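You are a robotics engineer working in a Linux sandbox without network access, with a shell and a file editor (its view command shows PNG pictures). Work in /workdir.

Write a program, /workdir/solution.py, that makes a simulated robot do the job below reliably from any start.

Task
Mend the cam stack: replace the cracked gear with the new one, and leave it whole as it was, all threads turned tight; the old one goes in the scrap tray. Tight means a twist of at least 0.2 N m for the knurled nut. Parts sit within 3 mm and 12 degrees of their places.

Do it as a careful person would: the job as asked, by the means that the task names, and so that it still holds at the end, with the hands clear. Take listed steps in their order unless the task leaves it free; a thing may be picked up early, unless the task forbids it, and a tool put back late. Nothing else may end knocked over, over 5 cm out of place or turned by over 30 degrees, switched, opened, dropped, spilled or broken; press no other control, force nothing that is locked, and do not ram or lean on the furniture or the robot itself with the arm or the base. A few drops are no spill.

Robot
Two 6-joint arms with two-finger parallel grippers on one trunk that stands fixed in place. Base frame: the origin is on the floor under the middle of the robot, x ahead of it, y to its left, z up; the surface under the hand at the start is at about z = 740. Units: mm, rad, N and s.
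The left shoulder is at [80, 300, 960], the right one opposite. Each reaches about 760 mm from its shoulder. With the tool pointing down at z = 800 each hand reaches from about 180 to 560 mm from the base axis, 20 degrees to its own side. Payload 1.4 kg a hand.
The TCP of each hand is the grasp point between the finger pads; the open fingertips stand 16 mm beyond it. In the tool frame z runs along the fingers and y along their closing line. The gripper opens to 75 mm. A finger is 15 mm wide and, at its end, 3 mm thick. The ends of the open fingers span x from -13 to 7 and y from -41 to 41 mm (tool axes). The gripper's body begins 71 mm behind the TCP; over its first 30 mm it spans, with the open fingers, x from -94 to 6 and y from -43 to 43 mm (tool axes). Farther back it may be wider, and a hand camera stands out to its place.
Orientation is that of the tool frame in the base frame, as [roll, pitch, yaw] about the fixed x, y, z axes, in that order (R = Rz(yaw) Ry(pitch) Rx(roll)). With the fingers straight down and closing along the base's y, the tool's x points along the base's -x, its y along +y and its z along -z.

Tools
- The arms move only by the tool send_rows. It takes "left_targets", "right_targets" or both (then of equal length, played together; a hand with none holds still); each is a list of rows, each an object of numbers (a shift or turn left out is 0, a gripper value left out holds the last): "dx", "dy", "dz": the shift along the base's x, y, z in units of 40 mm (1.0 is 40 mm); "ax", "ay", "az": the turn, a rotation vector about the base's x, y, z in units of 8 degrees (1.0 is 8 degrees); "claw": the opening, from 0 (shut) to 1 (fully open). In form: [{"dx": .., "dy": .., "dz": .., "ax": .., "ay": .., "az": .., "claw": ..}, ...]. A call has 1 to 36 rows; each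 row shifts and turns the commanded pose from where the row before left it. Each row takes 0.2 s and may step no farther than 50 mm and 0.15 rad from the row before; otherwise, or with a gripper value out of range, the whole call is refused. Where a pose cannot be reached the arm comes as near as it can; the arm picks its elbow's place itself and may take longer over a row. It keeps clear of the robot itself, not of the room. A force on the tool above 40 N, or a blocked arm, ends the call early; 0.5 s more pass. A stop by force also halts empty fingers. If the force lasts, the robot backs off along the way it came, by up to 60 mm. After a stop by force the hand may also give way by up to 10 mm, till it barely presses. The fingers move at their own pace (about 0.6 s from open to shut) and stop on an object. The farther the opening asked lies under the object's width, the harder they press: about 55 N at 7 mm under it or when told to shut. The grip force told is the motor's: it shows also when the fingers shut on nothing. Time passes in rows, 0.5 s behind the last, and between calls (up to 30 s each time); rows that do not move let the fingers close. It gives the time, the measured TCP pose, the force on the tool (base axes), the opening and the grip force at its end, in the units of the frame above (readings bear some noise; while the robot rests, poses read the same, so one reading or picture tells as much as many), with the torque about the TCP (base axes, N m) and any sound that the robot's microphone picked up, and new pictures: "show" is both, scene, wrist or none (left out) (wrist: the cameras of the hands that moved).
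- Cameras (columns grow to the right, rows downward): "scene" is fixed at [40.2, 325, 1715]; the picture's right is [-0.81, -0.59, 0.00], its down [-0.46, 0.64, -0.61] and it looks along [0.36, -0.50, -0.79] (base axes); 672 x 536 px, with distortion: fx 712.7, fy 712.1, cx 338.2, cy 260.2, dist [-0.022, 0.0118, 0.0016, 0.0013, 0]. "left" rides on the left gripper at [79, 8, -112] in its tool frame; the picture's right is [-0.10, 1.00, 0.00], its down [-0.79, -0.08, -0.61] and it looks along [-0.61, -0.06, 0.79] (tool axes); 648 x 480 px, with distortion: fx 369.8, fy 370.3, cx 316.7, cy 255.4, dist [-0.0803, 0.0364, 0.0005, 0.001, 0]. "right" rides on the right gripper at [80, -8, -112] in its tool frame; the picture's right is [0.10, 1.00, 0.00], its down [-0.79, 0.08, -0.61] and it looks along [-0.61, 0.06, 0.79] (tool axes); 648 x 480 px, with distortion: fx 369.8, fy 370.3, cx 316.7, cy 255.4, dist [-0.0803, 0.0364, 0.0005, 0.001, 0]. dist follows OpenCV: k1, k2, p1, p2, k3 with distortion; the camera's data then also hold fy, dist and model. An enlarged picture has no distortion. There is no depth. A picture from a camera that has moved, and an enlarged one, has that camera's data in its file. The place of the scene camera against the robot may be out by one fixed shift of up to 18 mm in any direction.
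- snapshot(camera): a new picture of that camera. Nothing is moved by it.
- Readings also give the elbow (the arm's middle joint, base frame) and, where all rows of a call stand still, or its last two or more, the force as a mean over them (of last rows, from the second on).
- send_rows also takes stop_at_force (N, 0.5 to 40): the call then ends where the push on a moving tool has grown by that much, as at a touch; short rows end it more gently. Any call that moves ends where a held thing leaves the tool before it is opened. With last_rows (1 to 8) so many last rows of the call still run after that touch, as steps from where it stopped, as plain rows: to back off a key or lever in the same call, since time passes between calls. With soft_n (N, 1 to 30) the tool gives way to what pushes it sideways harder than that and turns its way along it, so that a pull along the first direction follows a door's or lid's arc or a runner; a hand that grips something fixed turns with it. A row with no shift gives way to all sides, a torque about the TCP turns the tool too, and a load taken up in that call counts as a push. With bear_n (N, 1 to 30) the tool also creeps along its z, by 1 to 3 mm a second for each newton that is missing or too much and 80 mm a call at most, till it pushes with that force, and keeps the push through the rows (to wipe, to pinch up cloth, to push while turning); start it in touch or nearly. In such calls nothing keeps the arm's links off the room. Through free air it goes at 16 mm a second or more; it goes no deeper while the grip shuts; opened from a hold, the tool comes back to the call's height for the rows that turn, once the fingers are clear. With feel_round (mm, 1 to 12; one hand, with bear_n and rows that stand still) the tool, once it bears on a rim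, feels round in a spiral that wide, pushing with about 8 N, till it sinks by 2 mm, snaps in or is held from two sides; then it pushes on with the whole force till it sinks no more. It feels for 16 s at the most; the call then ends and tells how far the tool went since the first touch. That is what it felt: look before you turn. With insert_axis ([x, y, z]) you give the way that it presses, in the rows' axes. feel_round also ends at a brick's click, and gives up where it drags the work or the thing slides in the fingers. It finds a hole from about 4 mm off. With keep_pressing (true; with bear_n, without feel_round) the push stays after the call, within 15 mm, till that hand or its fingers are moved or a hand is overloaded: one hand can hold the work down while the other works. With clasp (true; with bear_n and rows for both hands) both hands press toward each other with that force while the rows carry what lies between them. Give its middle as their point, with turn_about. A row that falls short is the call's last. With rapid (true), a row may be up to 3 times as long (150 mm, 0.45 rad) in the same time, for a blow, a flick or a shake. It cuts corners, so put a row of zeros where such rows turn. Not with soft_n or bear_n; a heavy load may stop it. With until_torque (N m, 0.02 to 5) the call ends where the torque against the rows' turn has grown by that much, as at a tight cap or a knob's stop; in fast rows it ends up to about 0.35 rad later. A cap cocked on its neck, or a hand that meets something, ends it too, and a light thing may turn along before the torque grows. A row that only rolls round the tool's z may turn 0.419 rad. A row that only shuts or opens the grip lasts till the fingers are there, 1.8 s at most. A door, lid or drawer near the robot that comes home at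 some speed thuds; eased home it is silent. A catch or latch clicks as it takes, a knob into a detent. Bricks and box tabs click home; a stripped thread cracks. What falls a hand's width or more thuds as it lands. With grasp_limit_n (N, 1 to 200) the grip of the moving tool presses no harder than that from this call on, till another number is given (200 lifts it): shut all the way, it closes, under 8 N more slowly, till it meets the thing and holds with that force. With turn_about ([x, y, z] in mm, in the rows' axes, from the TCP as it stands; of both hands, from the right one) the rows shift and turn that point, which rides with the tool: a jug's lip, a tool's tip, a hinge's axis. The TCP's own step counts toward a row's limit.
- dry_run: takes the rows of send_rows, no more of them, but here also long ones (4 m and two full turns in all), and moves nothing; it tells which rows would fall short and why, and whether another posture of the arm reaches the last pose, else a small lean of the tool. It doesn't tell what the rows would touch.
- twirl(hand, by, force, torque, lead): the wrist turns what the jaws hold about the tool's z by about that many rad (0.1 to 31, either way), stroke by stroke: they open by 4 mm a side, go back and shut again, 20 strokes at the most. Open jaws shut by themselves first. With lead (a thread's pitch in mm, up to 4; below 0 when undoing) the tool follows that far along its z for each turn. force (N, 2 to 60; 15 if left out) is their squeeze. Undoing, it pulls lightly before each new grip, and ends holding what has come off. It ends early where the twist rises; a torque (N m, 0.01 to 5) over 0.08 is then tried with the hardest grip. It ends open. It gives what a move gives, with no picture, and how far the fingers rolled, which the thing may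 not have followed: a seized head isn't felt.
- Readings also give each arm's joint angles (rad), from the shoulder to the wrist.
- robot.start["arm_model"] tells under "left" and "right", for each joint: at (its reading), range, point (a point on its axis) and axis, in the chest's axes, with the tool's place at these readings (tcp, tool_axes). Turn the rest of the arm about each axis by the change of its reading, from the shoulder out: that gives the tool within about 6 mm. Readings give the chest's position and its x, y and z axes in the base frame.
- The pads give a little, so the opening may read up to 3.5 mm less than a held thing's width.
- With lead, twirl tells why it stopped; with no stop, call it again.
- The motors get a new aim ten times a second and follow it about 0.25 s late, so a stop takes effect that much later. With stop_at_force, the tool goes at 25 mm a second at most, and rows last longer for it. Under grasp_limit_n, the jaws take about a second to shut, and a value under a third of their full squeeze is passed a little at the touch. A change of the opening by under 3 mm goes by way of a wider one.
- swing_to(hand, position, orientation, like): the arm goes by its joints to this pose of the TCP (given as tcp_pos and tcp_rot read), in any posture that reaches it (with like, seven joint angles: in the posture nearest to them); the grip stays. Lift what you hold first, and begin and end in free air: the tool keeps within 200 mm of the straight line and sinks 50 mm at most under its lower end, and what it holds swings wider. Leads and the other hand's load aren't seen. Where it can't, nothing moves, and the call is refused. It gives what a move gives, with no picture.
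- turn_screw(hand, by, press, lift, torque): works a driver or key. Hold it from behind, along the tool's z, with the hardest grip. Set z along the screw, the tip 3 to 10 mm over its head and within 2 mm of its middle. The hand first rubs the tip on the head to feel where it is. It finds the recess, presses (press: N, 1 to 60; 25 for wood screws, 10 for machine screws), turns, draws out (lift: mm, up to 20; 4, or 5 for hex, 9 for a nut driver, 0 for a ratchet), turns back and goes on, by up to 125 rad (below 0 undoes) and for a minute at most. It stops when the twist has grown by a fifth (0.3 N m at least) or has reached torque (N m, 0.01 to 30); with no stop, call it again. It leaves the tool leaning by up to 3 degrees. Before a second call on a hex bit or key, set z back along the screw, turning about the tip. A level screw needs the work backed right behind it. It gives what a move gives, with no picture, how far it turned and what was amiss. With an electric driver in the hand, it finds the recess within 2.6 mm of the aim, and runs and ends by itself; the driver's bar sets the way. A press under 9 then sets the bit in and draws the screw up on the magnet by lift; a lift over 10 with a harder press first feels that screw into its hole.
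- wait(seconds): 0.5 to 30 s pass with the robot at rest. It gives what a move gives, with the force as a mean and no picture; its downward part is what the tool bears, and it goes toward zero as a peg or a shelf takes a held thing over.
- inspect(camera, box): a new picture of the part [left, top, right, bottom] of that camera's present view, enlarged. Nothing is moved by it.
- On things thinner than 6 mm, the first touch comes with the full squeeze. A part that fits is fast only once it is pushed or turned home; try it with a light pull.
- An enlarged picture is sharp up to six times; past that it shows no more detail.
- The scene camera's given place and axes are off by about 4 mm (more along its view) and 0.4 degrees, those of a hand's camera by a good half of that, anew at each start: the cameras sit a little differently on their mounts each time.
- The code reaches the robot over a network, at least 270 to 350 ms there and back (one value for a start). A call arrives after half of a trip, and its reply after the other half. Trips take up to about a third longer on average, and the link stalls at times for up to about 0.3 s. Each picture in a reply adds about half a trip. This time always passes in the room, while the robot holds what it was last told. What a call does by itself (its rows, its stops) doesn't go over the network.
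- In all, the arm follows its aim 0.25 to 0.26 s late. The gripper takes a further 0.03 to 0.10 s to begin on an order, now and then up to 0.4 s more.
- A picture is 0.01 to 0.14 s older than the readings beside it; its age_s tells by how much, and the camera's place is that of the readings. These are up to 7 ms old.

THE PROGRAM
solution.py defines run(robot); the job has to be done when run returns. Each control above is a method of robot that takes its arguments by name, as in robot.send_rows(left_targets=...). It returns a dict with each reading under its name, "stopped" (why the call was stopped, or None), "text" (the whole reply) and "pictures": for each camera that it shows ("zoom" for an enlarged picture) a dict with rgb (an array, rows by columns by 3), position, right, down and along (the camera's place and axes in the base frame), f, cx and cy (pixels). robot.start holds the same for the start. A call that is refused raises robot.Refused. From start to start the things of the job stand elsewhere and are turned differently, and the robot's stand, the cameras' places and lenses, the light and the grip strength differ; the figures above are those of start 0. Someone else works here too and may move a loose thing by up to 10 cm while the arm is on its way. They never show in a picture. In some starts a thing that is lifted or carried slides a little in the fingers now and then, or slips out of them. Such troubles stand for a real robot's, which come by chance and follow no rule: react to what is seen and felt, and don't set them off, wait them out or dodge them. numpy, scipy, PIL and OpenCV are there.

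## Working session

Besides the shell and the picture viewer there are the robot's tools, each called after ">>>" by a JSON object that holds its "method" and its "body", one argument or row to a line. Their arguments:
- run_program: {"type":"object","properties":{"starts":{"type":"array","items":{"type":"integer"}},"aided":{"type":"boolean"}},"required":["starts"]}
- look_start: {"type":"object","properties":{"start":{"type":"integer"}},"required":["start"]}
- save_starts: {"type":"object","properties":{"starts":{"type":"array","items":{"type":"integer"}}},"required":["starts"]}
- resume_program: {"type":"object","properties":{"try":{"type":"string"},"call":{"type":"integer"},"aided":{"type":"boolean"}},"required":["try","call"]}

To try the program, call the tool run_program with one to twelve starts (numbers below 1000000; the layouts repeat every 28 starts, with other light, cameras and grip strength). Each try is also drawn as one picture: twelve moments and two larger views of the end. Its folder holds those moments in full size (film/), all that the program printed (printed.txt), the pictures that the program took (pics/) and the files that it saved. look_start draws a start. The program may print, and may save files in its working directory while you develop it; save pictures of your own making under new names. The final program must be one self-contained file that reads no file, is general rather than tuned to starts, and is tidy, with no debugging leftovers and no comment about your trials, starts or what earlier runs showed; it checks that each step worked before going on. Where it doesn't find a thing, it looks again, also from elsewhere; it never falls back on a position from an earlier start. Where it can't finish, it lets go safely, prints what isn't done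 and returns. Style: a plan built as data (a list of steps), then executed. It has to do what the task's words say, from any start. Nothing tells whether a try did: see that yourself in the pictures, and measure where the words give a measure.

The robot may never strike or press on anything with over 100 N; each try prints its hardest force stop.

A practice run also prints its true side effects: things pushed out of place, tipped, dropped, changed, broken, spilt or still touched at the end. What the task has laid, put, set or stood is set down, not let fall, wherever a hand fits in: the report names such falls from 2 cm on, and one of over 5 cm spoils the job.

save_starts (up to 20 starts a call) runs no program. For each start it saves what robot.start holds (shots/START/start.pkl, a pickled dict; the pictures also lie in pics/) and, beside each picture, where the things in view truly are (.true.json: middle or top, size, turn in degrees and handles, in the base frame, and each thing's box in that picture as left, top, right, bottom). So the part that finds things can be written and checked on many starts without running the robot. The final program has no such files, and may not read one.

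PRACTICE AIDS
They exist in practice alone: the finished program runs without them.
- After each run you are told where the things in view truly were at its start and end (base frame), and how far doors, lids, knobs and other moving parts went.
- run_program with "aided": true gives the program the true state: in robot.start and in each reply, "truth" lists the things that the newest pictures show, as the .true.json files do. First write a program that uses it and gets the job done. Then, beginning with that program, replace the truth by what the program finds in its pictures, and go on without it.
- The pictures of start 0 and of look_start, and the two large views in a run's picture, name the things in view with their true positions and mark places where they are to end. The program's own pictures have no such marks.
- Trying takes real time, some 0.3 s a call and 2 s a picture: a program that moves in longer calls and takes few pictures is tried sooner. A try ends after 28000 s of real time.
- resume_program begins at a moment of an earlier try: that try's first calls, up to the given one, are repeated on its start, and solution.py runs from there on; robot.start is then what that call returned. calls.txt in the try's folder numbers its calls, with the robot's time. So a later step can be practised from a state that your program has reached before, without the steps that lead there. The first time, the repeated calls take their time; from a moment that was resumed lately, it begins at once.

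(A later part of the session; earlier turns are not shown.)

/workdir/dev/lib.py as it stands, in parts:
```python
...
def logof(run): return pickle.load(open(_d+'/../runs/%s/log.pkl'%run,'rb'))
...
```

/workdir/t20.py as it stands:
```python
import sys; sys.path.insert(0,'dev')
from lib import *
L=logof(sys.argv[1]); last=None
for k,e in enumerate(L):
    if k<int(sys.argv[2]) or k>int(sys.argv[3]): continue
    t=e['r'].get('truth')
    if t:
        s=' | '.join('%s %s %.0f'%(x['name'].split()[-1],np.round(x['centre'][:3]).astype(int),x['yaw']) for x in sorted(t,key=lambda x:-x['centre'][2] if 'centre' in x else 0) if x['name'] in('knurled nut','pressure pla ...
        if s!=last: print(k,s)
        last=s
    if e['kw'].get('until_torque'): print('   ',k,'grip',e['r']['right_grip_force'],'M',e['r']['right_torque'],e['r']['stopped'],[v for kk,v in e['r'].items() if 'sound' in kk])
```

```bash
cd /workdir && for r in 015_start0 015_start5 016_start0 016_start5; do echo == $r; grep -av "^  [0-9]* t[0-9]* send\|look\|learn\|spot" runs/$r/out.txt | tail -70 | cut -c1-170; done
```

```text
== 015_start0
P cmd 80 h 78.6 Mz -0.21 grip 55 nut -32.0 plate -85.0 cam -86.0 []
P cmd 100 h 98.7 Mz -0.08 grip 55 nut -12.0 plate -79.0 cam -80.0 []
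P cmd 80 h 81.5 Mz 0.23 grip 55 nut -29.0 plate -89.0 cam -90.0 []
P cmd 60 h 61.9 Mz 0.13 grip 55 nut -48.0 plate -97.0 cam -98.0 []
P cmd 40 h 42.1 Mz 0.15 grip 55 nut -68.0 plate -98.0 cam -99.0 []
P cmd 34 h 36.0 Mz 0.18 grip 55 nut -74.0 plate -99.0 cam -99.0 []
P cmd 32 h 34.0 Mz 0.16 grip 55 nut -76.0 plate -100.0 cam -99.0 []
P cmd 30 h 31.9 Mz 0.23 grip 55 nut -78.0 plate -100.0 cam -99.0 []
P cmd 28 h 29.9 Mz 0.17 grip 54 nut -80.0 plate -101.0 cam -100.0 []
P cmd 26 h 27.8 Mz 0.19 grip 56 nut -82.0 plate -102.0 cam -100.0 []
P cmd 24 h 26.0 Mz 0.19 grip 55 nut -84.0 plate -102.0 cam -100.0 []
P cmd 22 h 23.9 Mz 0.15 grip 55 nut -86.0 plate -103.0 cam -100.0 []
P cmd 20 h 21.8 Mz 0.18 grip 55 nut -88.0 plate -103.0 cam -101.0 []
P cmd 18 h 19.7 Mz 0.19 grip 55 nut -90.0 plate -104.0 cam -101.0 []
P cmd 16 h 17.8 Mz 0.19 grip 56 nut -92.0 plate -104.0 cam -101.0 []
P cmd 14 h 15.9 Mz 0.17 grip 55 nut -94.0 plate -105.0 cam -101.0 []
P cmd 12 h 14.0 Mz 0.20 grip 55 nut -96.0 plate -106.0 cam -101.0 []
P cmd 10 h 12.1 Mz 0.15 grip 55 nut -97.0 plate -106.0 cam -102.0 []
P cmd 8 h 10.1 Mz 0.17 grip 55 nut -99.0 plate -107.0 cam -102.0 []
P cmd 6 h 8.0 Mz 0.19 grip 55 nut -101.0 plate -108.0 cam -102.0 []
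P cmd 4 h 6.0 Mz 0.22 grip 55 nut -103.0 plate -108.0 cam -103.0 []
P cmd 2 h 3.9 Mz 0.20 grip 55 nut -106.0 plate -109.0 cam -103.0 []
P cmd 0 h 2.0 Mz 0.15 grip 55 nut -107.0 plate -110.0 cam -103.0 []
P cmd -2 h -0.1 Mz 0.18 grip 55 nut -110.0 plate -111.0 cam -103.0 []
P cmd -4 h -2.2 Mz 0.22 grip 55 nut -112.0 plate -111.0 cam -103.0 []
P cmd -6 h -4.1 Mz 0.18 grip 55 nut -113.0 plate -112.0 cam -104.0 []
P cmd -8 h -5.9 Mz 0.17 grip 55 nut -115.0 plate -112.0 cam -104.0 []
P cmd -10 h -8.0 Mz 0.19 grip 55 nut -117.0 plate -113.0 cam -104.0 []
P cmd -12 h -10.0 Mz 0.24 grip 56 nut -119.0 plate -114.0 cam -104.0 []
P cmd -14 h -11.7 Mz 0.20 grip 55 nut -121.0 plate -114.0 cam -104.0 []
P cmd -16 h -13.9 Mz 0.24 grip 54 nut -123.0 plate -115.0 cam -105.0 []
P cmd -18 h -15.9 Mz 0.23 grip 55 nut -125.0 plate -116.0 cam -105.0 []
P cmd -20 h -17.8 Mz 0.21 grip 55 nut -127.0 plate -116.0 cam -105.0 []
P cmd -22 h -19.9 Mz 0.20 grip 55 nut -129.0 plate -117.0 cam -105.0 []
P cmd -24 h -21.9 Mz 0.15 grip 55 nut -131.0 plate -117.0 cam -105.0 []
P cmd -26 h -24.0 Mz 0.20 grip 55 nut -133.0 plate -118.0 cam -105.0 []
P cmd -28 h -25.9 Mz 0.20 grip 55 nut -135.0 plate -119.0 cam -105.0 []
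P cmd -30 h -27.9 Mz 0.22 grip 55 nut -137.0 plate -119.0 cam -105.0 []
P cmd -35 h -32.8 Mz 0.24 grip 55 nut -142.0 plate -120.0 cam -106.0 []
P cmd -40 h -37.6 Mz 0.25 grip 56 nut -147.0 plate -121.0 cam -106.0 []
P cmd -45 h -42.6 Mz 0.23 grip 55 nut -151.0 plate -123.0 cam -106.0 []
P cmd -50 h -47.4 Mz 0.22 grip 55 nut -156.0 plate -124.0 cam -106.0 []
P cmd -55 h -52.7 Mz 0.34 grip 55 nut -161.0 plate -125.0 cam -106.0 []
P cmd -60 h -57.3 Mz 0.29 grip 55 nut -166.0 plate -126.0 cam -106.0 []
P cmd -65 h -62.5 Mz 0.25 grip 55 nut -171.0 plate -128.0 cam -106.0 []
P cmd -70 h -67.7 Mz 0.26 grip 55 nut -176.0 plate -129.0 cam -106.0 []
P cmd -75 h -72.6 Mz 0.30 grip 56 nut 179.0 plate -130.0 cam -107.0 []
P cmd -80 h -77.5 Mz 0.32 grip 56 nut 174.0 plate -131.0 cam -107.0 []
P cmd -85 h -81.3 Mz 0.61 grip 55 nut 171.0 plate -132.0 cam -106.0 []
P cmd -88 h -83.6 Mz 0.68 grip 56 nut 171.0 plate -132.0 cam -106.0 []
P cmd -86 h -83.6 Mz 0.37 grip 55 nut 171.0 plate -131.0 cam -105.0 []
P cmd -84 h -83.6 Mz 0.08 grip 54 nut 171.0 plate -131.0 cam -105.0 []
P cmd -82 h -82.8 Mz -0.04 grip 55 nut 172.0 plate -131.0 cam -105.0 []
P cmd -80 h -81.2 Mz -0.15 grip 54 nut 173.0 plate -130.0 cam -104.0 []
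P cmd -78 h -79.7 Mz -0.15 grip 55 nut 175.0 plate -129.0 cam -104.0 []
P cmd -76 h -77.7 Mz -0.20 grip 55 nut 177.0 plate -128.0 cam -103.0 []
P cmd -74 h -75.6 Mz -0.14 grip 55 nut 179.0 plate -127.0 cam -103.0 []
P cmd -72 h -73.7 Mz -0.18 grip 55 nut -179.0 plate -126.0 cam -103.0 []
P cmd -70 h -71.7 Mz -0.19 grip 55 nut -177.0 plate -125.0 cam -102.0 []
P cmd -68 h -69.7 Mz -0.20 grip 55 nut -175.0 plate -124.0 cam -102.0 []
P cmd -66 h -67.8 Mz -0.21 grip 54 nut -174.0 plate -123.0 cam -101.0 []
P cmd -64 h -65.7 Mz -0.19 grip 55 nut -172.0 plate -122.0 cam -101.0 []
P cmd -62 h -63.8 Mz -0.20 grip 55 nut -170.0 plate -121.0 cam -101.0 []
P cmd -60 h -61.8 Mz -0.21 grip 55 nut -168.0 plate -120.0 cam -100.0 []
P cmd -58 h -59.7 Mz -0.20 grip 54 nut -166.0 plate -119.0 cam -100.0 []
P cmd -56 h -57.8 Mz -0.18 grip 55 nut -164.0 plate -118.0 cam -100.0 []
P cmd -54 h -55.7 Mz -0.15 grip 55 nut -162.0 plate -117.0 cam -100.0 []
P cmd -52 h -53.7 Mz -0.14 grip 55 nut -160.0 plate -117.0 cam -99.0 []
The cam stack is mended.
END t 137 wall 496
== 015_start5
P cmd 80 h 78.4 Mz -0.12 grip 58 nut -32.0 plate -85.0 cam -86.0 []
P cmd 100 h 98.6 Mz -0.17 grip 58 nut -12.0 plate -79.0 cam -81.0 []
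P cmd 80 h 81.3 Mz 0.18 grip 58 nut -29.0 plate -93.0 cam -94.0 []
P cmd 60 h 61.9 Mz 0.12 grip 58 nut -48.0 plate -98.0 cam -99.0 []
P cmd 40 h 41.9 Mz 0.15 grip 58 nut -68.0 plate -100.0 cam -100.0 []
P cmd 34 h 35.8 Mz 0.13 grip 58 nut -74.0 plate -100.0 cam -100.0 []
P cmd 32 h 34.0 Mz 0.13 grip 58 nut -76.0 plate -101.0 cam -100.0 []
P cmd 30 h 32.0 Mz 0.21 grip 58 nut -78.0 plate -101.0 cam -100.0 []
P cmd 28 h 30.0 Mz 0.15 grip 58 nut -80.0 plate -102.0 cam -100.0 []
P cmd 26 h 27.7 Mz 0.22 grip 58 nut -82.0 plate -103.0 cam -101.0 []
P cmd 24 h 26.0 Mz 0.19 grip 58 nut -84.0 plate -104.0 cam -101.0 []
P cmd 22 h 24.0 Mz 0.16 grip 58 nut -86.0 plate -104.0 cam -102.0 []
P cmd 20 h 21.8 Mz 0.16 grip 58 nut -88.0 plate -105.0 cam -102.0 []
P cmd 18 h 19.8 Mz 0.18 grip 58 nut -90.0 plate -105.0 cam -102.0 []
P cmd 16 h 17.9 Mz 0.21 grip 59 nut -92.0 plate -106.0 cam -102.0 []
P cmd 14 h 16.0 Mz 0.16 grip 58 nut -94.0 plate -107.0 cam -102.0 []
P cmd 12 h 13.8 Mz 0.19 grip 58 nut -96.0 plate -107.0 cam -103.0 []
P cmd 10 h 11.9 Mz 0.13 grip 58 nut -98.0 plate -108.0 cam -103.0 []
P cmd 8 h 9.9 Mz 0.17 grip 58 nut -100.0 plate -108.0 cam -103.0 []
P cmd 6 h 8.2 Mz 0.18 grip 58 nut -101.0 plate -109.0 cam -103.0 []
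P cmd 4 h 6.3 Mz 0.20 grip 58 nut -103.0 plate -110.0 cam -104.0 []
P cmd 2 h 4.1 Mz 0.22 grip 58 nut -105.0 plate -111.0 cam -104.0 []
P cmd 0 h 2.0 Mz 0.18 grip 58 nut -107.0 plate -111.0 cam -104.0 []
P cmd -2 h -0.1 Mz 0.16 grip 58 nut -110.0 plate -112.0 cam -104.0 []
P cmd -4 h -2.2 Mz 0.20 grip 58 nut -112.0 plate -112.0 cam -104.0 []
P cmd -6 h -4.1 Mz 0.17 grip 58 nut -113.0 plate -113.0 cam -104.0 []
P cmd -8 h -6.2 Mz 0.19 grip 58 nut -115.0 plate -113.0 cam -105.0 []
P cmd -10 h -8.1 Mz 0.15 grip 58 nut -117.0 plate -114.0 cam -105.0 []
P cmd -12 h -9.9 Mz 0.17 grip 58 nut -119.0 plate -115.0 cam -105.0 []
P cmd -14 h -12.0 Mz 0.21 grip 58 nut -121.0 plate -115.0 cam -105.0 []
P cmd -16 h -13.7 Mz 0.22 grip 58 nut -123.0 plate -116.0 cam -105.0 []
P cmd -18 h -15.8 Mz 0.22 grip 58 nut -125.0 plate -116.0 cam -105.0 []
P cmd -20 h -17.8 Mz 0.18 grip 58 nut -127.0 plate -117.0 cam -105.0 []
P cmd -22 h -19.8 Mz 0.18 grip 58 nut -129.0 plate -118.0 cam -105.0 []
P cmd -24 h -21.7 Mz 0.19 grip 58 nut -131.0 plate -118.0 cam -105.0 []
P cmd -26 h -23.8 Mz 0.18 grip 58 nut -133.0 plate -119.0 cam -105.0 []
P cmd -28 h -26.2 Mz 0.16 grip 58 nut -135.0 plate -119.0 cam -105.0 []
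P cmd -30 h -28.0 Mz 0.20 grip 58 nut -137.0 plate -120.0 cam -105.0 []
P cmd -35 h -32.7 Mz 0.24 grip 58 nut -141.0 plate -121.0 cam -106.0 []
P cmd -40 h -37.4 Mz 0.23 grip 58 nut -146.0 plate -122.0 cam -106.0 []
P cmd -45 h -42.5 Mz 0.16 grip 58 nut -151.0 plate -123.0 cam -106.0 []
P cmd -50 h -47.3 Mz 0.26 grip 58 nut -156.0 plate -124.0 cam -106.0 []
P cmd -55 h -52.5 Mz 0.29 grip 57 nut -161.0 plate -126.0 cam -106.0 []
P cmd -60 h -57.2 Mz 0.27 grip 58 nut -165.0 plate -127.0 cam -106.0 []
P cmd -65 h -62.1 Mz 0.27 grip 58 nut -170.0 plate -129.0 cam -106.0 []
P cmd -70 h -67.8 Mz 0.27 grip 58 nut -176.0 plate -130.0 cam -106.0 []
P cmd -75 h -72.5 Mz 0.20 grip 58 nut 179.0 plate -131.0 cam -106.0 []
P cmd -80 h -77.2 Mz 0.29 grip 57 nut 175.0 plate -132.0 cam -107.0 []
P cmd -85 h -82.8 Mz 0.32 grip 58 nut 170.0 plate -134.0 cam -107.0 []
P cmd -88 h -86.1 Mz 0.24 grip 58 nut 166.0 plate -135.0 cam -107.0 []
P cmd -86 h -86.1 Mz 0.06 grip 58 nut 166.0 plate -134.0 cam -106.0 []
P cmd -84 h -85.0 Mz -0.03 grip 58 nut 167.0 plate -133.0 cam -105.0 []
P cmd -82 h -83.1 Mz -0.17 grip 59 nut 169.0 plate -132.0 cam -104.0 []
P cmd -80 h -81.6 Mz -0.09 grip 58 nut 171.0 plate -132.0 cam -104.0 []
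P cmd -78 h -79.7 Mz -0.14 grip 58 nut 172.0 plate -131.0 cam -104.0 []
P cmd -76 h -77.4 Mz -0.26 grip 58 nut 175.0 plate -129.0 cam -103.0 []
P cmd -74 h -75.6 Mz -0.21 grip 58 nut 176.0 plate -128.0 cam -103.0 []
P cmd -72 h -73.6 Mz -0.16 grip 58 nut 178.0 plate -128.0 cam -103.0 []
P cmd -70 h -71.5 Mz -0.21 grip 59 nut -180.0 plate -126.0 cam -102.0 []
P cmd -68 h -69.5 Mz -0.22 grip 58 nut -178.0 plate -126.0 cam -102.0 []
P cmd -66 h -67.6 Mz -0.20 grip 58 nut -176.0 plate -125.0 cam -102.0 []
P cmd -64 h -65.7 Mz -0.21 grip 57 nut -174.0 plate -124.0 cam -101.0 []
P cmd -62 h -63.5 Mz -0.20 grip 59 nut -172.0 plate -122.0 cam -101.0 []
P cmd -60 h -61.6 Mz -0.20 grip 58 nut -170.0 plate -121.0 cam -100.0 []
P cmd -58 h -59.4 Mz -0.18 grip 58 nut -168.0 plate -121.0 cam -100.0 []
P cmd -56 h -57.4 Mz -0.14 grip 58 nut -166.0 plate -120.0 cam -100.0 []
P cmd -54 h -55.6 Mz -0.11 grip 58 nut -164.0 plate -119.0 cam -99.0 []
P cmd -52 h -53.6 Mz -0.15 grip 58 nut -162.0 plate -118.0 cam -99.0 []
The cam stack is mended.
END t 144 wall 519
== 016_start0
=== 0 find the stack  call 0 t 0 wall 0
=== 1 unscrew  call 13 t 19 wall 28
=== 2 on  call 70 t 156 wall 246
=== 3 probe  call 88 t 181 wall 281
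 P cmd 120 lag 0.8 Mz 0.09 c 866.0 858.0 yaws [175, -78, -81, -81]
 P cmd 105 lag 0.7 Mz 0.00 c 866.0 858.0 yaws [160, -78, -81, -81]
 P cmd 90 lag 0.9 Mz 0.06 c 866.0 858.0 yaws [145, -78, -81, -81]
 P cmd 75 lag 0.8 Mz 0.06 c 866.0 858.0 yaws [130, -78, -81, -81]
 P cmd 60 lag 0.9 Mz 0.02 c 866.0 858.0 yaws [115, -78, -81, -81]
 P cmd 45 lag 1.0 Mz 0.07 c 866.0 858.0 yaws [100, -78, -81, -81]
 P cmd 30 lag 0.7 Mz 0.09 c 866.0 858.0 yaws [85, -78, -81, -81]
 P cmd 15 lag 0.6 Mz 0.06 c 866.0 858.0 yaws [70, -78, -81, -81]
 P cmd 0 lag 1.0 Mz 0.05 c 866.0 858.0 yaws [55, -78, -81, -81]
 P cmd -15 lag 0.7 Mz 0.03 c 865.0 858.0 yaws [40, -78, -81, -81]
 P cmd -30 lag 0.6 Mz 0.10 c 865.0 858.0 yaws [25, -78, -81, -81]
 P cmd -45 lag 0.9 Mz 0.03 c 865.0 858.0 yaws [10, -78, -81, -81]
 P cmd -60 lag 1.0 Mz 0.03 c 865.0 858.0 yaws [-5, -78, -81, -81]
 P cmd -75 lag 0.7 Mz 0.04 c 865.0 858.0 yaws [-20, -78, -81, -81]
 P cmd -90 lag 0.3 Mz 0.08 c 865.0 858.0 yaws [-36, -79, -82, -81]
 P cmd 120 lag 0.6 Mz 0.10 c 865.0 858.0 yaws [-50, -79, -82, -82]
 P cmd 105 lag 1.0 Mz 0.06 c 865.0 858.0 yaws [-65, -86, -88, -88]
 P cmd 90 lag 1.1 Mz 0.02 c 865.0 858.0 yaws [-80, -94, -96, -96]
 P cmd 75 lag 1.5 Mz 0.16 c 865.0 858.0 yaws [-94, -97, -99, -99]
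 P cmd 69 lag 1.4 Mz 0.12 c 865.0 857.0 yaws [-100, -97, -99, -99]
 P cmd 63 lag 1.5 Mz 0.11 c 865.0 857.0 yaws [-106, -97, -99, -99]
 P cmd 57 lag 1.5 Mz 0.12 c 865.0 857.0 yaws [-112, -98, -99, -99]
 P cmd 51 lag 1.4 Mz 0.12 c 865.0 857.0 yaws [-118, -99, -100, -99]
 P cmd 45 lag 1.6 Mz 0.13 c 865.0 857.0 yaws [-124, -99, -100, -100]
 P cmd 39 lag 1.6 Mz 0.14 c 865.0 857.0 yaws [-130, -100, -100, -100]
 P cmd 33 lag 1.4 Mz 0.15 c 865.0 857.0 yaws [-136, -101, -101, -100]
 P cmd 27 lag 1.8 Mz 0.15 c 865.0 857.0 yaws [-141, -101, -101, -101]
 P cmd 21 lag 2.0 Mz 0.15 c 865.0 857.0 yaws [-147, -102, -101, -101]
 P cmd 15 lag 1.9 Mz 0.11 c 865.0 857.0 yaws [-153, -102, -101, -101]
 P cmd 9 lag 1.7 Mz 0.19 c 865.0 857.0 yaws [-159, -103, -102, -101]
 P cmd 3 lag 1.7 Mz 0.19 c 865.0 857.0 yaws [-165, -104, -102, -102]
 P cmd -3 lag 2.2 Mz 0.26 c 865.0 857.0 yaws [-171, -104, -102, -102]
 P cmd -9 lag 2.2 Mz 0.18 c 865.0 857.0 yaws [-177, -105, -103, -102]
 P cmd -15 lag 2.2 Mz 0.19 c 865.0 857.0 yaws [177, -106, -103, -103]
 P cmd -21 lag 1.9 Mz 0.25 c 865.0 857.0 yaws [171, -107, -103, -103]
 P cmd -27 lag 1.9 Mz 0.20 c 865.0 857.0 yaws [165, -108, -104, -103]
 P cmd -33 lag 2.0 Mz 0.20 c 865.0 857.0 yaws [160, -108, -104, -103]
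 P cmd -39 lag 2.4 Mz 0.25 c 865.0 857.0 yaws [154, -109, -104, -104]
 P cmd -45 lag 2.1 Mz 0.22 c 865.0 857.0 yaws [148, -110, -104, -104]
 P cmd -51 lag 2.5 Mz 0.23 c 865.0 857.0 yaws [142, -111, -104, -104]
 P cmd -57 lag 2.3 Mz 0.23 c 865.0 857.0 yaws [136, -112, -105, -104]
 P cmd -63 lag 2.1 Mz 0.21 c 865.0 857.0 yaws [130, -113, -105, -105]
 P cmd -69 lag 2.2 Mz 0.23 c 865.0 857.0 yaws [124, -114, -105, -105]
 P cmd -75 lag 2.2 Mz 0.26 c 865.0 857.0 yaws [118, -115, -105, -105]
 P cmd -81 lag 2.3 Mz 0.19 c 865.0 857.0 yaws [113, -116, -106, -105]
 P cmd -87 lag 2.1 Mz 0.24 c 864.0 857.0 yaws [107, -117, -106, -105]
 P [106, -117, -105, -105, -105, -94, -92, -92]
 P [106, -117, -105, -105, -105, -94, -92, -92]
 P [106, -117, -105, -105, -105, -94, -92, -92]
 P [106, -117, -105, -105, -105, -94, -92, -92]
The cam stack is mended.
END t 414 wall 705
== 016_start5
=== 0 find the stack  call 0 t 0 wall 0
=== 1 unscrew  call 13 t 20 wall 28
=== 2 on  call 79 t 176 wall 278
=== 3 probe  call 91 t 195 wall 303
 P cmd 115 lag 0.9 Mz 0.02 c 866.0 859.0 yaws [53, -80, -81, -82]
 P cmd 100 lag 1.3 Mz 0.06 c 866.0 859.0 yaws [38, -80, -81, -82]
 P cmd 85 lag 1.0 Mz 0.05 c 866.0 859.0 yaws [23, -80, -81, -82]
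 P cmd 70 lag 0.9 Mz 0.00 c 866.0 859.0 yaws [7, -80, -81, -82]
 P cmd 55 lag 0.8 Mz 0.06 c 866.0 859.0 yaws [-8, -80, -81, -82]
 P cmd 40 lag 1.0 Mz 0.01 c 866.0 859.0 yaws [-22, -80, -81, -82]
 P cmd 25 lag 1.1 Mz 0.09 c 866.0 859.0 yaws [-37, -80, -81, -82]
 P cmd 10 lag 0.8 Mz 0.03 c 866.0 859.0 yaws [-53, -80, -81, -82]
 P cmd -5 lag 0.7 Mz 0.04 c 866.0 858.0 yaws [-68, -80, -81, -82]
 P cmd -20 lag 0.9 Mz 0.03 c 866.0 858.0 yaws [-82, -80, -81, -82]
 P cmd -35 lag 0.9 Mz 0.03 c 866.0 858.0 yaws [-97, -80, -81, -82]
 P cmd -50 lag 0.8 Mz 0.02 c 866.0 858.0 yaws [-113, -80, -81, -82]
 P cmd -65 lag 0.6 Mz 0.04 c 866.0 858.0 yaws [-128, -80, -81, -82]
 P cmd -80 lag 0.5 Mz 0.07 c 866.0 858.0 yaws [-143, -80, -81, -82]
 P cmd 115 lag 0.9 Mz 0.05 c 866.0 858.0 yaws [-157, -80, -81, -82]
 P cmd 100 lag 1.0 Mz 0.05 c 866.0 858.0 yaws [-172, -80, -81, -82]
 P cmd 85 lag 1.3 Mz 0.03 c 866.0 858.0 yaws [173, -80, -81, -82]
 P cmd 70 lag 0.9 Mz 0.04 c 865.0 858.0 yaws [158, -80, -81, -82]
 P cmd 55 lag 0.9 Mz 0.06 c 865.0 858.0 yaws [143, -80, -81, -82]
 P cmd 40 lag 0.8 Mz 0.07 c 865.0 858.0 yaws [128, -80, -81, -82]
 P cmd 25 lag 0.7 Mz 0.04 c 865.0 858.0 yaws [113, -80, -81, -82]
 P cmd 10 lag 1.0 Mz 0.05 c 865.0 858.0 yaws [98, -80, -82, -82]
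 P cmd -5 lag 1.0 Mz 0.02 c 865.0 858.0 yaws [83, -81, -82, -82]
 P cmd -20 lag 1.1 Mz 0.07 c 865.0 858.0 yaws [68, -82, -83, -82]
 P cmd -35 lag 1.0 Mz 0.06 c 865.0 858.0 yaws [53, -87, -88, -88]
 P cmd -50 lag 1.3 Mz 0.12 c 865.0 858.0 yaws [38, -96, -97, -97]
 P cmd -65 lag 1.0 Mz 0.11 c 865.0 858.0 yaws [23, -99, -99, -99]
 P cmd -80 lag 1.4 Mz 0.11 c 865.0 857.0 yaws [9, -100, -100, -99]
 P cmd 115 lag 1.6 Mz 0.15 c 865.0 857.0 yaws [-5, -100, -100, -100]
 P cmd 109 lag 1.8 Mz 0.16 c 865.0 857.0 yaws [-11, -101, -100, -100]
 P cmd 103 lag 1.8 Mz 0.12 c 865.0 857.0 yaws [-17, -101, -100, -100]
 P cmd 97 lag 1.9 Mz 0.13 c 865.0 857.0 yaws [-23, -102, -101, -100]
 P cmd 91 lag 2.4 Mz 0.16 c 865.0 857.0 yaws [-29, -102, -101, -101]
 P cmd 85 lag 2.3 Mz 0.16 c 865.0 857.0 yaws [-35, -103, -101, -101]
 P cmd 79 lag 2.4 Mz 0.12 c 865.0 857.0 yaws [-41, -104, -101, -101]
 P cmd 73 lag 2.0 Mz 0.17 c 865.0 857.0 yaws [-47, -104, -102, -102]
 P cmd 67 lag 2.3 Mz 0.18 c 865.0 857.0 yaws [-53, -105, -102, -102]
 P cmd 61 lag 2.4 Mz 0.26 c 865.0 857.0 yaws [-59, -106, -102, -102]
 P cmd 55 lag 2.1 Mz 0.19 c 865.0 857.0 yaws [-65, -107, -103, -102]
 P cmd 49 lag 2.2 Mz 0.24 c 865.0 857.0 yaws [-71, -108, -103, -103]
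 P cmd 43 lag 2.3 Mz 0.21 c 865.0 857.0 yaws [-77, -108, -103, -103]
 P cmd 37 lag 2.2 Mz 0.18 c 865.0 857.0 yaws [-83, -109, -104, -103]
 P cmd 31 lag 2.5 Mz 0.25 c 865.0 857.0 yaws [-88, -110, -104, -104]
 P cmd 25 lag 2.4 Mz 0.29 c 865.0 857.0 yaws [-94, -111, -104, -104]
 P cmd 19 lag 2.4 Mz 0.20 c 865.0 857.0 yaws [-100, -112, -104, -104]
 P cmd 13 lag 2.6 Mz 0.27 c 865.0 857.0 yaws [-106, -113, -105, -104]
 P cmd 7 lag 2.6 Mz 0.21 c 865.0 857.0 yaws [-112, -115, -105, -105]
 P cmd 1 lag 2.4 Mz 0.23 c 865.0 857.0 yaws [-118, -116, -105, -105]
 P cmd -5 lag 2.6 Mz 0.23 c 865.0 857.0 yaws [-124, -118, -105, -105]
 P cmd -11 lag 2.8 Mz 0.26 c 865.0 857.0 yaws [-130, -120, -106, -105]
 P cmd -17 lag 2.4 Mz 0.25 c 864.0 857.0 yaws [-136, -121, -106, -105]
 P [-136, -121, -105, -105, -105, -94, -93, -92]
 P [-136, -121, -105, -105, -105, -94, -93, -92]
 P [-136, -121, -105, -105, -105, -94, -93, -92]
 P [-136, -121, -105, -105, -105, -94, -93, -92]
The cam stack is mended.
END t 450 wall 766
```

```bash
cd /workdir && python3 t20.py 014_start0 330 520 | cut -c1-220 | head -120; python3 -c "
import sys; sys.path.insert(0,'dev')
from lib import *
L=logof('016_start0')
for t in L[0]['r']['truth']: print(t)
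print(L[-1]['r']['text'])
"
```

```text
330 nut [ 464 -130  870] -128 | plate [ 464 -130  854] -78 | cam [ 464 -131  845] -90 | cam [ 464 -130  835] -90 | cam [ 464 -130  825] -90 | cam [ 464 -130  815] -90 | cam [ 464 -132  805] -90 | cam [ 464 -131  795] -90
331 nut [ 464 -130  869] 8 | plate [ 464 -130  854] -78 | cam [ 464 -131  845] -90 | cam [ 464 -130  835] -90 | cam [ 464 -130  825] -90 | cam [ 464 -130  815] -90 | cam [ 464 -132  805] -90 | cam [ 464 -131  795] -90
337 nut [ 464 -130  868] 144 | plate [ 464 -130  854] -78 | cam [ 464 -131  845] -90 | cam [ 464 -130  835] -90 | cam [ 464 -130  825] -90 | cam [ 464 -130  815] -90 | cam [ 464 -132  805] -90 | cam [ 464 -131  795] -90
342 nut [ 464 -130  868] -80 | plate [ 464 -130  854] -78 | cam [ 464 -131  845] -90 | cam [ 464 -130  835] -90 | cam [ 464 -130  825] -90 | cam [ 464 -130  815] -90 | cam [ 464 -132  805] -90 | cam [ 464 -131  795] -90
347 nut [ 464 -130  867] 55 | plate [ 464 -130  854] -78 | cam [ 464 -131  845] -90 | cam [ 464 -130  835] -90 | cam [ 464 -130  825] -90 | cam [ 464 -130  815] -90 | cam [ 464 -132  805] -90 | cam [ 464 -131  795] -90
    347 grip 27.3 M [-0.06, 0.04, -0.01] None []
352 nut [ 464 -130  866] -169 | plate [ 464 -130  854] -78 | cam [ 464 -131  845] -90 | cam [ 464 -130  835] -90 | cam [ 464 -130  825] -90 | cam [ 464 -130  815] -90 | cam [ 464 -132  805] -90 | cam [ 464 -131  795] -90
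    352 grip 25.7 M [-0.01, 0.01, 0.05] None []
353 nut [ 464 -130  866] -170 | plate [ 464 -130  854] -78 | cam [ 464 -131  845] -90 | cam [ 464 -130  835] -90 | cam [ 464 -130  825] -90 | cam [ 464 -130  815] -90 | cam [ 464 -132  805] -90 | cam [ 464 -131  795] -90
358 nut [ 464 -130  865] -35 | plate [ 464 -130  854] -78 | cam [ 464 -131  845] -90 | cam [ 464 -130  835] -90 | cam [ 464 -130  825] -90 | cam [ 464 -130  815] -90 | cam [ 464 -132  805] -90 | cam [ 464 -131  795] -90
    358 grip 26.4 M [0.01, -0.21, 0.05] None []
359 nut [ 464 -130  865] -34 | plate [ 464 -130  854] -78 | cam [ 464 -131  845] -90 | cam [ 464 -130  835] -90 | cam [ 464 -130  825] -90 | cam [ 464 -130  815] -90 | cam [ 464 -132  805] -90 | cam [ 464 -131  795] -90
364 nut [ 464 -130  865] -100 | plate [ 464 -130  854] -78 | cam [ 464 -131  845] -90 | cam [ 464 -130  835] -90 | cam [ 464 -130  825] -90 | cam [ 464 -130  815] -90 | cam [ 464 -132  805] -90 | cam [ 464 -131  795] -90
    364 grip 26.3 M [0.01, -0.21, 0.24] None []
    370 grip 26.0 M [0.04, -0.01, 0.25] None []
    376 grip 26.3 M [0.04, -0.1, 0.23] None []
    382 grip 26.1 M [0.04, -0.1, 0.25] None []
    388 grip 26.3 M [0.02, 0.0, 0.28] None []
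    394 grip 25.1 M [0.0, -0.14, 0.24] None []
399 nut [ 464 -130  865] -172 | plate [ 464 -130  854] -115 | cam [ 464 -132  845] -109 | cam [ 465 -130  835] -101 | cam [ 464 -130  825] -98 | cam [ 464 -130  815] -91 | cam [ 464 -132  805] -91 | cam [ 464 -131  795] 
    399 grip 24.8 M [0.05, -0.17, 0.16] None []
400 nut [ 464 -130  865] -172 | plate [ 464 -130  854] -115 | cam [ 464 -132  845] -108 | cam [ 464 -130  835] -101 | cam [ 464 -130  825] -97 | cam [ 464 -130  815] -91 | cam [ 464 -132  805] -91 | cam [ 464 -131  795] 
404 nut [ 464 -130  865] -172 | plate [ 464 -130  854] -114 | cam [ 464 -132  845] -108 | cam [ 465 -130  835] -100 | cam [ 464 -130  825] -97 | cam [ 464 -130  815] -91 | cam [ 464 -132  805] -91 | cam [ 464 -131  795] 
405 nut [ 464 -130  865] 168 | plate [ 464 -130  853] -123 | cam [ 464 -132  845] -109 | cam [ 465 -130  835] -101 | cam [ 464 -130  825] -98 | cam [ 464 -130  815] -91 | cam [ 464 -132  805] -91 | cam [ 464 -131  795] -
    405 grip 25.1 M [0.05, -0.2, 0.21] None []
406 nut [ 464 -130  865] 167 | plate [ 464 -130  854] -122 | cam [ 464 -132  845] -109 | cam [ 465 -130  835] -101 | cam [ 464 -130  825] -98 | cam [ 464 -130  815] -91 | cam [ 464 -132  805] -91 | cam [ 464 -131  795] -
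410 nut [ 464 -130  865] 168 | plate [ 464 -130  853] -122 | cam [ 464 -132  845] -108 | cam [ 465 -130  835] -101 | cam [ 464 -130  825] -97 | cam [ 464 -130  815] -91 | cam [ 465 -132  805] -91 | cam [ 464 -131  795] -
411 nut [ 464 -130  865] 148 | plate [ 464 -130  853] -129 | cam [ 464 -132  845] -109 | cam [ 465 -130  835] -101 | cam [ 464 -130  825] -97 | cam [ 464 -130  815] -91 | cam [ 465 -132  805] -91 | cam [ 464 -131  795] -
    411 grip 26.4 M [-0.03, -0.1, 0.18] None []
412 nut [ 464 -130  865] 148 | plate [ 464 -130  854] -129 | cam [ 464 -132  845] -109 | cam [ 465 -130  835] -101 | cam [ 464 -130  825] -97 | cam [ 464 -130  815] -91 | cam [ 464 -132  805] -91 | cam [ 464 -131  795] -
416 nut [ 464 -130  865] 148 | plate [ 464 -130  853] -129 | cam [ 464 -132  845] -108 | cam [ 465 -130  835] -100 | cam [ 464 -130  825] -97 | cam [ 464 -130  815] -91 | cam [ 465 -132  805] -91 | cam [ 464 -131  795] -
417 nut [ 464 -130  865] 128 | plate [ 464 -130  853] -137 | cam [ 464 -132  844] -109 | cam [ 465 -130  835] -101 | cam [ 464 -130  825] -97 | cam [ 464 -130  815] -91 | cam [ 465 -132  805] -91 | cam [ 464 -131  795] -
    417 grip 27.3 M [-0.03, 0.03, 0.15] None []
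418 nut [ 464 -130  865] 128 | plate [ 464 -130  854] -137 | cam [ 464 -132  845] -109 | cam [ 464 -130  835] -101 | cam [ 464 -130  825] -97 | cam [ 464 -130  815] -91 | cam [ 464 -132  805] -91 | cam [ 464 -131  795] -
422 nut [ 464 -130  865] 128 | plate [ 464 -130  853] -136 | cam [ 464 -132  844] -108 | cam [ 465 -130  835] -100 | cam [ 465 -130  825] -97 | cam [ 464 -130  815] -90 | cam [ 465 -132  805] -91 | cam [ 464 -131  795] -
423 nut [ 464 -130  864] 108 | plate [ 464 -130  853] -145 | cam [ 464 -132  844] -109 | cam [ 465 -130  835] -101 | cam [ 465 -130  825] -97 | cam [ 464 -130  815] -91 | cam [ 465 -132  805] -91 | cam [ 464 -131  795] -
    423 grip 26.1 M [0.05, -0.23, 0.2] None []
424 nut [ 464 -130  864] 108 | plate [ 464 -130  854] -144 | cam [ 464 -132  845] -109 | cam [ 465 -130  835] -101 | cam [ 464 -130  825] -97 | cam [ 464 -130  815] -91 | cam [ 465 -132  805] -91 | cam [ 464 -131  795] -
428 nut [ 464 -130  864] 109 | plate [ 464 -130  853] -144 | cam [ 464 -132  844] -108 | cam [ 465 -130  835] -101 | cam [ 465 -130  825] -97 | cam [ 464 -130  815] -90 | cam [ 465 -132  805] -91 | cam [ 464 -131  795] -
429 nut [ 464 -130  864] 101 | plate [ 464 -130  853] -146 | cam [ 464 -131  844] -107 | cam [ 465 -130  835] -100 | cam [ 465 -130  825] -97 | cam [ 464 -130  815] -90 | cam [ 465 -132  805] -91 | cam [ 464 -131  795] -
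    429 grip 26.2 M [-0.02, -0.14, 0.2] None []
430 nut [ 464 -130  864] 101 | plate [ 464 -130  854] -146 | cam [ 464 -131  845] -106 | cam [ 465 -130  835] -99 | cam [ 465 -130  825] -97 | cam [ 464 -130  815] -90 | cam [ 465 -132  805] -91 | cam [ 464 -131  795] -9
433 nut [ 464 -130  864] 101 | plate [ 464 -130  853] -146 | cam [ 464 -131  844] -106 | cam [ 465 -130  835] -99 | cam [ 465 -130  825] -97 | cam [ 464 -130  815] -90 | cam [ 465 -132  805] -91 | cam [ 464 -131  795] -9
434 nut [ 464 -130  864] 101 | plate [ 464 -130  853] -145 | cam [ 464 -131  844] -105 | cam [ 465 -130  835] -98 | cam [ 465 -130  825] -96 | cam [ 464 -130  815] -90 | cam [ 465 -132  805] -91 | cam [ 464 -131  795] -9
    434 grip 25.5 M [0.01, -0.06, 0.2] None []
435 nut [ 464 -130  864] 101 | plate [ 464 -130  854] -145 | cam [ 464 -131  845] -105 | cam [ 465 -130  835] -98 | cam [ 465 -130  825] -96 | cam [ 464 -130  815] -90 | cam [ 465 -132  805] -91 | cam [ 464 -131  795] -9
439 nut [ 464 -130  864] 101 | plate [ 464 -130  853] -145 | cam [ 464 -131  844] -105 | cam [ 465 -130  835] -98 | cam [ 465 -130  825] -96 | cam [ 464 -130  815] -90 | cam [ 465 -132  805] -91 | cam [ 464 -131  795] -9
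440 nut [ 464 -130  864] 101 | plate [ 464 -130  853] -145 | cam [ 464 -131  844] -104 | cam [ 465 -130  835] -98 | cam [ 465 -130  825] -96 | cam [ 464 -130  815] -90 | cam [ 465 -132  805] -91 | cam [ 464 -131  795] -9
    440 grip 26.6 M [0.02, -0.06, 0.16] None []
441 nut [ 464 -130  864] 101 | plate [ 464 -130  854] -144 | cam [ 464 -131  845] -104 | cam [ 465 -130  835] -98 | cam [ 465 -130  825] -96 | cam [ 464 -130  815] -90 | cam [ 465 -132  805] -91 | cam [ 464 -131  795] -9
445 nut [ 464 -130  864] 101 | plate [ 464 -130  853] -144 | cam [ 464 -131  844] -104 | cam [ 465 -130  835] -98 | cam [ 465 -130  825] -96 | cam [ 464 -130  815] -90 | cam [ 465 -132  805] -91 | cam [ 464 -131  795] -9
446 nut [ 464 -130  864] 101 | plate [ 464 -130  853] -144 | cam [ 464 -131  844] -104 | cam [ 465 -130  834] -98 | cam [ 465 -130  825] -96 | cam [ 464 -130  815] -90 | cam [ 465 -132  805] -91 | cam [ 464 -131  795] -9
    446 grip 26.8 M [-0.03, -0.13, 0.22] None []
447 nut [ 464 -130  864] 101 | plate [ 464 -130  854] -144 | cam [ 464 -131  845] -104 | cam [ 465 -130  835] -98 | cam [ 465 -130  825] -96 | cam [ 464 -130  815] -90 | cam [ 465 -132  805] -91 | cam [ 464 -131  795] -9
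451 nut [ 464 -130  864] 101 | plate [ 464 -130  853] -144 | cam [ 464 -131  844] -104 | cam [ 465 -130  835] -98 | cam [ 465 -130  825] -96 | cam [ 464 -130  815] -90 | cam [ 465 -132  805] -91 | cam [ 464 -131  795] -9
    452 grip 26.2 M [-0.02, 0.03, 0.2] None []
453 nut [ 464 -130  864] 101 | plate [ 464 -130  854] -144 | cam [ 464 -131  845] -104 | cam [ 465 -130  835] -98 | cam [ 465 -130  825] -96 | cam [ 464 -130  815] -90 | cam [ 465 -132  805] -91 | cam [ 464 -131  795] -9
456 nut [ 464 -130  864] 101 | plate [ 464 -130  853] -144 | cam [ 464 -131  844] -104 | cam [ 465 -130  835] -98 | cam [ 465 -130  825] -96 | cam [ 464 -130  815] -90 | cam [ 465 -132  805] -91 | cam [ 464 -131  795] -9
457 nut [ 464 -130  864] 101 | plate [ 464 -130  853] -144 | cam [ 464 -131  844] -103 | cam [ 465 -130  835] -98 | cam [ 465 -130  825] -96 | cam [ 464 -130  815] -90 | cam [ 465 -132  805] -91 | cam [ 464 -131  795] -9
    457 grip 25.7 M [0.01, -0.01, 0.19] None []
458 nut [ 464 -130  864] 101 | plate [ 464 -130  854] -144 | cam [ 464 -131  845] -103 | cam [ 465 -130  835] -98 | cam [ 465 -130  825] -96 | cam [ 464 -130  815] -90 | cam [ 465 -132  805] -91 | cam [ 464 -131  795] -9
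462 nut [ 464 -130  864] 101 | plate [ 464 -130  853] -144 | cam [ 464 -131  844] -103 | cam [ 465 -130  835] -98 | cam [ 465 -130  825] -96 | cam [ 464 -130  815] -90 | cam [ 465 -132  805] -91 | cam [ 464 -131  795] -9
    463 grip 25.8 M [-0.04, 0.08, 0.21] None []
464 nut [ 464 -130  864] 101 | plate [ 464 -130  854] -144 | cam [ 464 -131  845] -103 | cam [ 465 -130  835] -98 | cam [ 465 -130  825] -96 | cam [ 464 -130  815] -90 | cam [ 465 -132  805] -91 | cam [ 464 -131  795] -9
468 nut [ 464 -130  864] 101 | plate [ 464 -130  853] -144 | cam [ 464 -131  844] -103 | cam [ 465 -130  835] -98 | cam [ 465 -130  825] -96 | cam [ 464 -130  815] -90 | cam [ 465 -132  805] -91 | cam [ 464 -131  795] -9
    469 grip 26.4 M [-0.01, 0.05, 0.2] None []
470 nut [ 464 -130  864] 101 | plate [ 464 -130  854] -144 | cam [ 464 -131  845] -103 | cam [ 465 -130  835] -98 | cam [ 465 -130  825] -96 | cam [ 464 -130  815] -90 | cam [ 465 -132  805] -91 | cam [ 464 -131  795] -9
474 nut [ 464 -130  864] 101 | plate [ 464 -130  853] -144 | cam [ 464 -131  844] -103 | cam [ 465 -130  835] -98 | cam [ 465 -130  825] -96 | cam [ 464 -130  815] -90 | cam [ 465 -132  805] -91 | cam [ 464 -131  795] -9
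    475 grip 26.2 M [-0.02, -0.12, 0.2] None []
476 nut [ 464 -130  864] 101 | plate [ 464 -130  854] -144 | cam [ 464 -131  845] -103 | cam [ 465 -130  835] -98 | cam [ 465 -130  825] -96 | cam [ 464 -130  815] -90 | cam [ 465 -132  805] -91 | cam [ 464 -131  795] -9
479 nut [ 464 -130  864] 101 | plate [ 464 -130  853] -144 | cam [ 464 -131  844] -103 | cam [ 465 -130  835] -98 | cam [ 465 -130  825] -96 | cam [ 464 -130  815] -90 | cam [ 465 -132  805] -91 | cam [ 464 -131  795] -9
    480 grip 26.8 M [-0.05, -0.09, 0.24] None []
481 nut [ 464 -130  864] 101 | plate [ 464 -130  854] -144 | cam [ 464 -131  845] -103 | cam [ 465 -130  835] -98 | cam [ 465 -130  825] -96 | cam [ 464 -130  815] -90 | cam [ 465 -132  805] -91 | cam [ 464 -131  795] -9
484 nut [ 464 -130  864] 101 | plate [ 464 -130  853] -144 | cam [ 464 -131  844] -103 | cam [ 465 -130  835] -98 | cam [ 465 -130  825] -96 | cam [ 464 -130  815] -90 | cam [ 465 -132  805] -91 | cam [ 464 -131  795] -9
485 nut [ 464 -130  864] 101 | plate [ 464 -130  853] -144 | cam [ 464 -131  844] -103 | cam [ 465 -130  834] -97 | cam [ 465 -130  825] -96 | cam [ 464 -130  815] -90 | cam [ 465 -132  805] -91 | cam [ 464 -131  795] -9
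    485 grip 27.2 M [-0.1, 0.09, -0.02] stopped in row 25 (right hand): the torque grew by the amount asked; the commanded pose is now the measured one []
486 nut [ 464 -130  864] 101 | plate [ 464 -130  854] -144 | cam [ 464 -131  845] -103 | cam [ 465 -130  835] -97 | cam [ 465 -130  825] -96 | cam [ 464 -130  815] -90 | cam [ 465 -132  805] -91 | cam [ 464 -131  795] -9
{'name': 'new gear', 'centre': [368.0, -72.0, 748.0], 'size': [52.0, 52.0, 16.0], 'yaw': 138.0, 'tilt': 0, 'foot_top_z': [740.0, 756.0]}
{'name': 'pattern cam', 'centre': [464.0, -130.0, 795.0], 'size': [47.0, 48.0, 10.0], 'yaw': -90.0, 'tilt': 0, 'foot_top_z': [790.0, 800.0]}
{'name': 'pattern cam', 'centre': [464.0, -131.0, 805.0], 'size': [45.0, 46.0, 10.0], 'yaw': -90.0, 'tilt': 0, 'foot_top_z': [800.0, 810.0]}
{'name': 'pattern cam', 'centre': [464.0, -130.0, 815.0], 'size': [43.0, 43.0, 10.0], 'yaw': -90.0, 'tilt': 0, 'foot_top_z': [810.0, 820.0]}
{'name': 'pattern cam', 'centre': [464.0, -130.0, 825.0], 'size': [48.0, 48.0, 10.0], 'yaw': -90.0, 'tilt': 0, 'foot_top_z': [820.0, 830.0]}
{'name': 'pattern cam', 'centre': [464.0, -130.0, 835.0], 'size': [48.0, 43.0, 10.0], 'yaw': -90.0, 'tilt': 0, 'foot_top_z': [830.0, 840.0]}
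{'name': 'pattern cam', 'centre': [464.0, -131.0, 845.0], 'size': [46.0, 48.0, 10.0], 'yaw': -90.0, 'tilt': 0, 'foot_top_z': [840.0, 850.0]}
{'name': 'pressure plate', 'centre': [464.0, -130.0, 854.0], 'size': [34.0, 34.0, 8.0], 'yaw': -90.0, 'tilt': 0, 'foot_top_z': [850.0, 858.0]}
{'name': 'knurled nut', 'centre': [464.0, -130.0, 865.0], 'size': [26.0, 26.0, 15.0], 'yaw': -90.0, 'tilt': 0, 'foot_top_z': [857.0, 872.0]}
{'name': 'cracked gear', 'centre': [464.0, -130.0, 782.0], 'size': [52.0, 52.0, 16.0], 'yaw': -90.0, 'tilt': 0, 'foot_top_z': [774.0, 790.0]}
{'name': 'scrap', 'top': [488.0, 38.0, 744.0], 'size': [104.0, 84.0], 'yaw': -65.0}
{'name': 'top end bell', 'centre': [449.0, 250.0, 764.0], 'size': [108.0, 105.0, 49.0], 'yaw': -90.0, 'tilt': 0, 'foot_top_z': [740.0, 789.0]}
{'name': 'thick washer', 'centre': [419.0, 143.0, 744.0], 'size': [18.0, 18.0, 8.0], 'yaw': -90.0, 'tilt': 0, 'foot_top_z': [740.0, 748.0]}
{'name': 'thick washer', 'centre': [474.0, 143.0, 744.0], 'size': [18.0, 18.0, 8.0], 'yaw': -90.0, 'tilt': 0, 'foot_top_z': [740.0, 748.0]}
{'name': 'thumb nut', 'centre': [549.0, 310.0, 747.0], 'size': [26.0, 26.0, 15.0], 'yaw': -90.0, 'tilt': 0, 'foot_top_z': [740.0, 755.0]}
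{'name': 'thumb nut', 'centre': [549.0, 250.0, 747.0], 'size': [26.0, 26.0, 15.0], 'yaw': -90.0, 'tilt': 0, 'foot_top_z': [740.0, 755.0]}
taken
```

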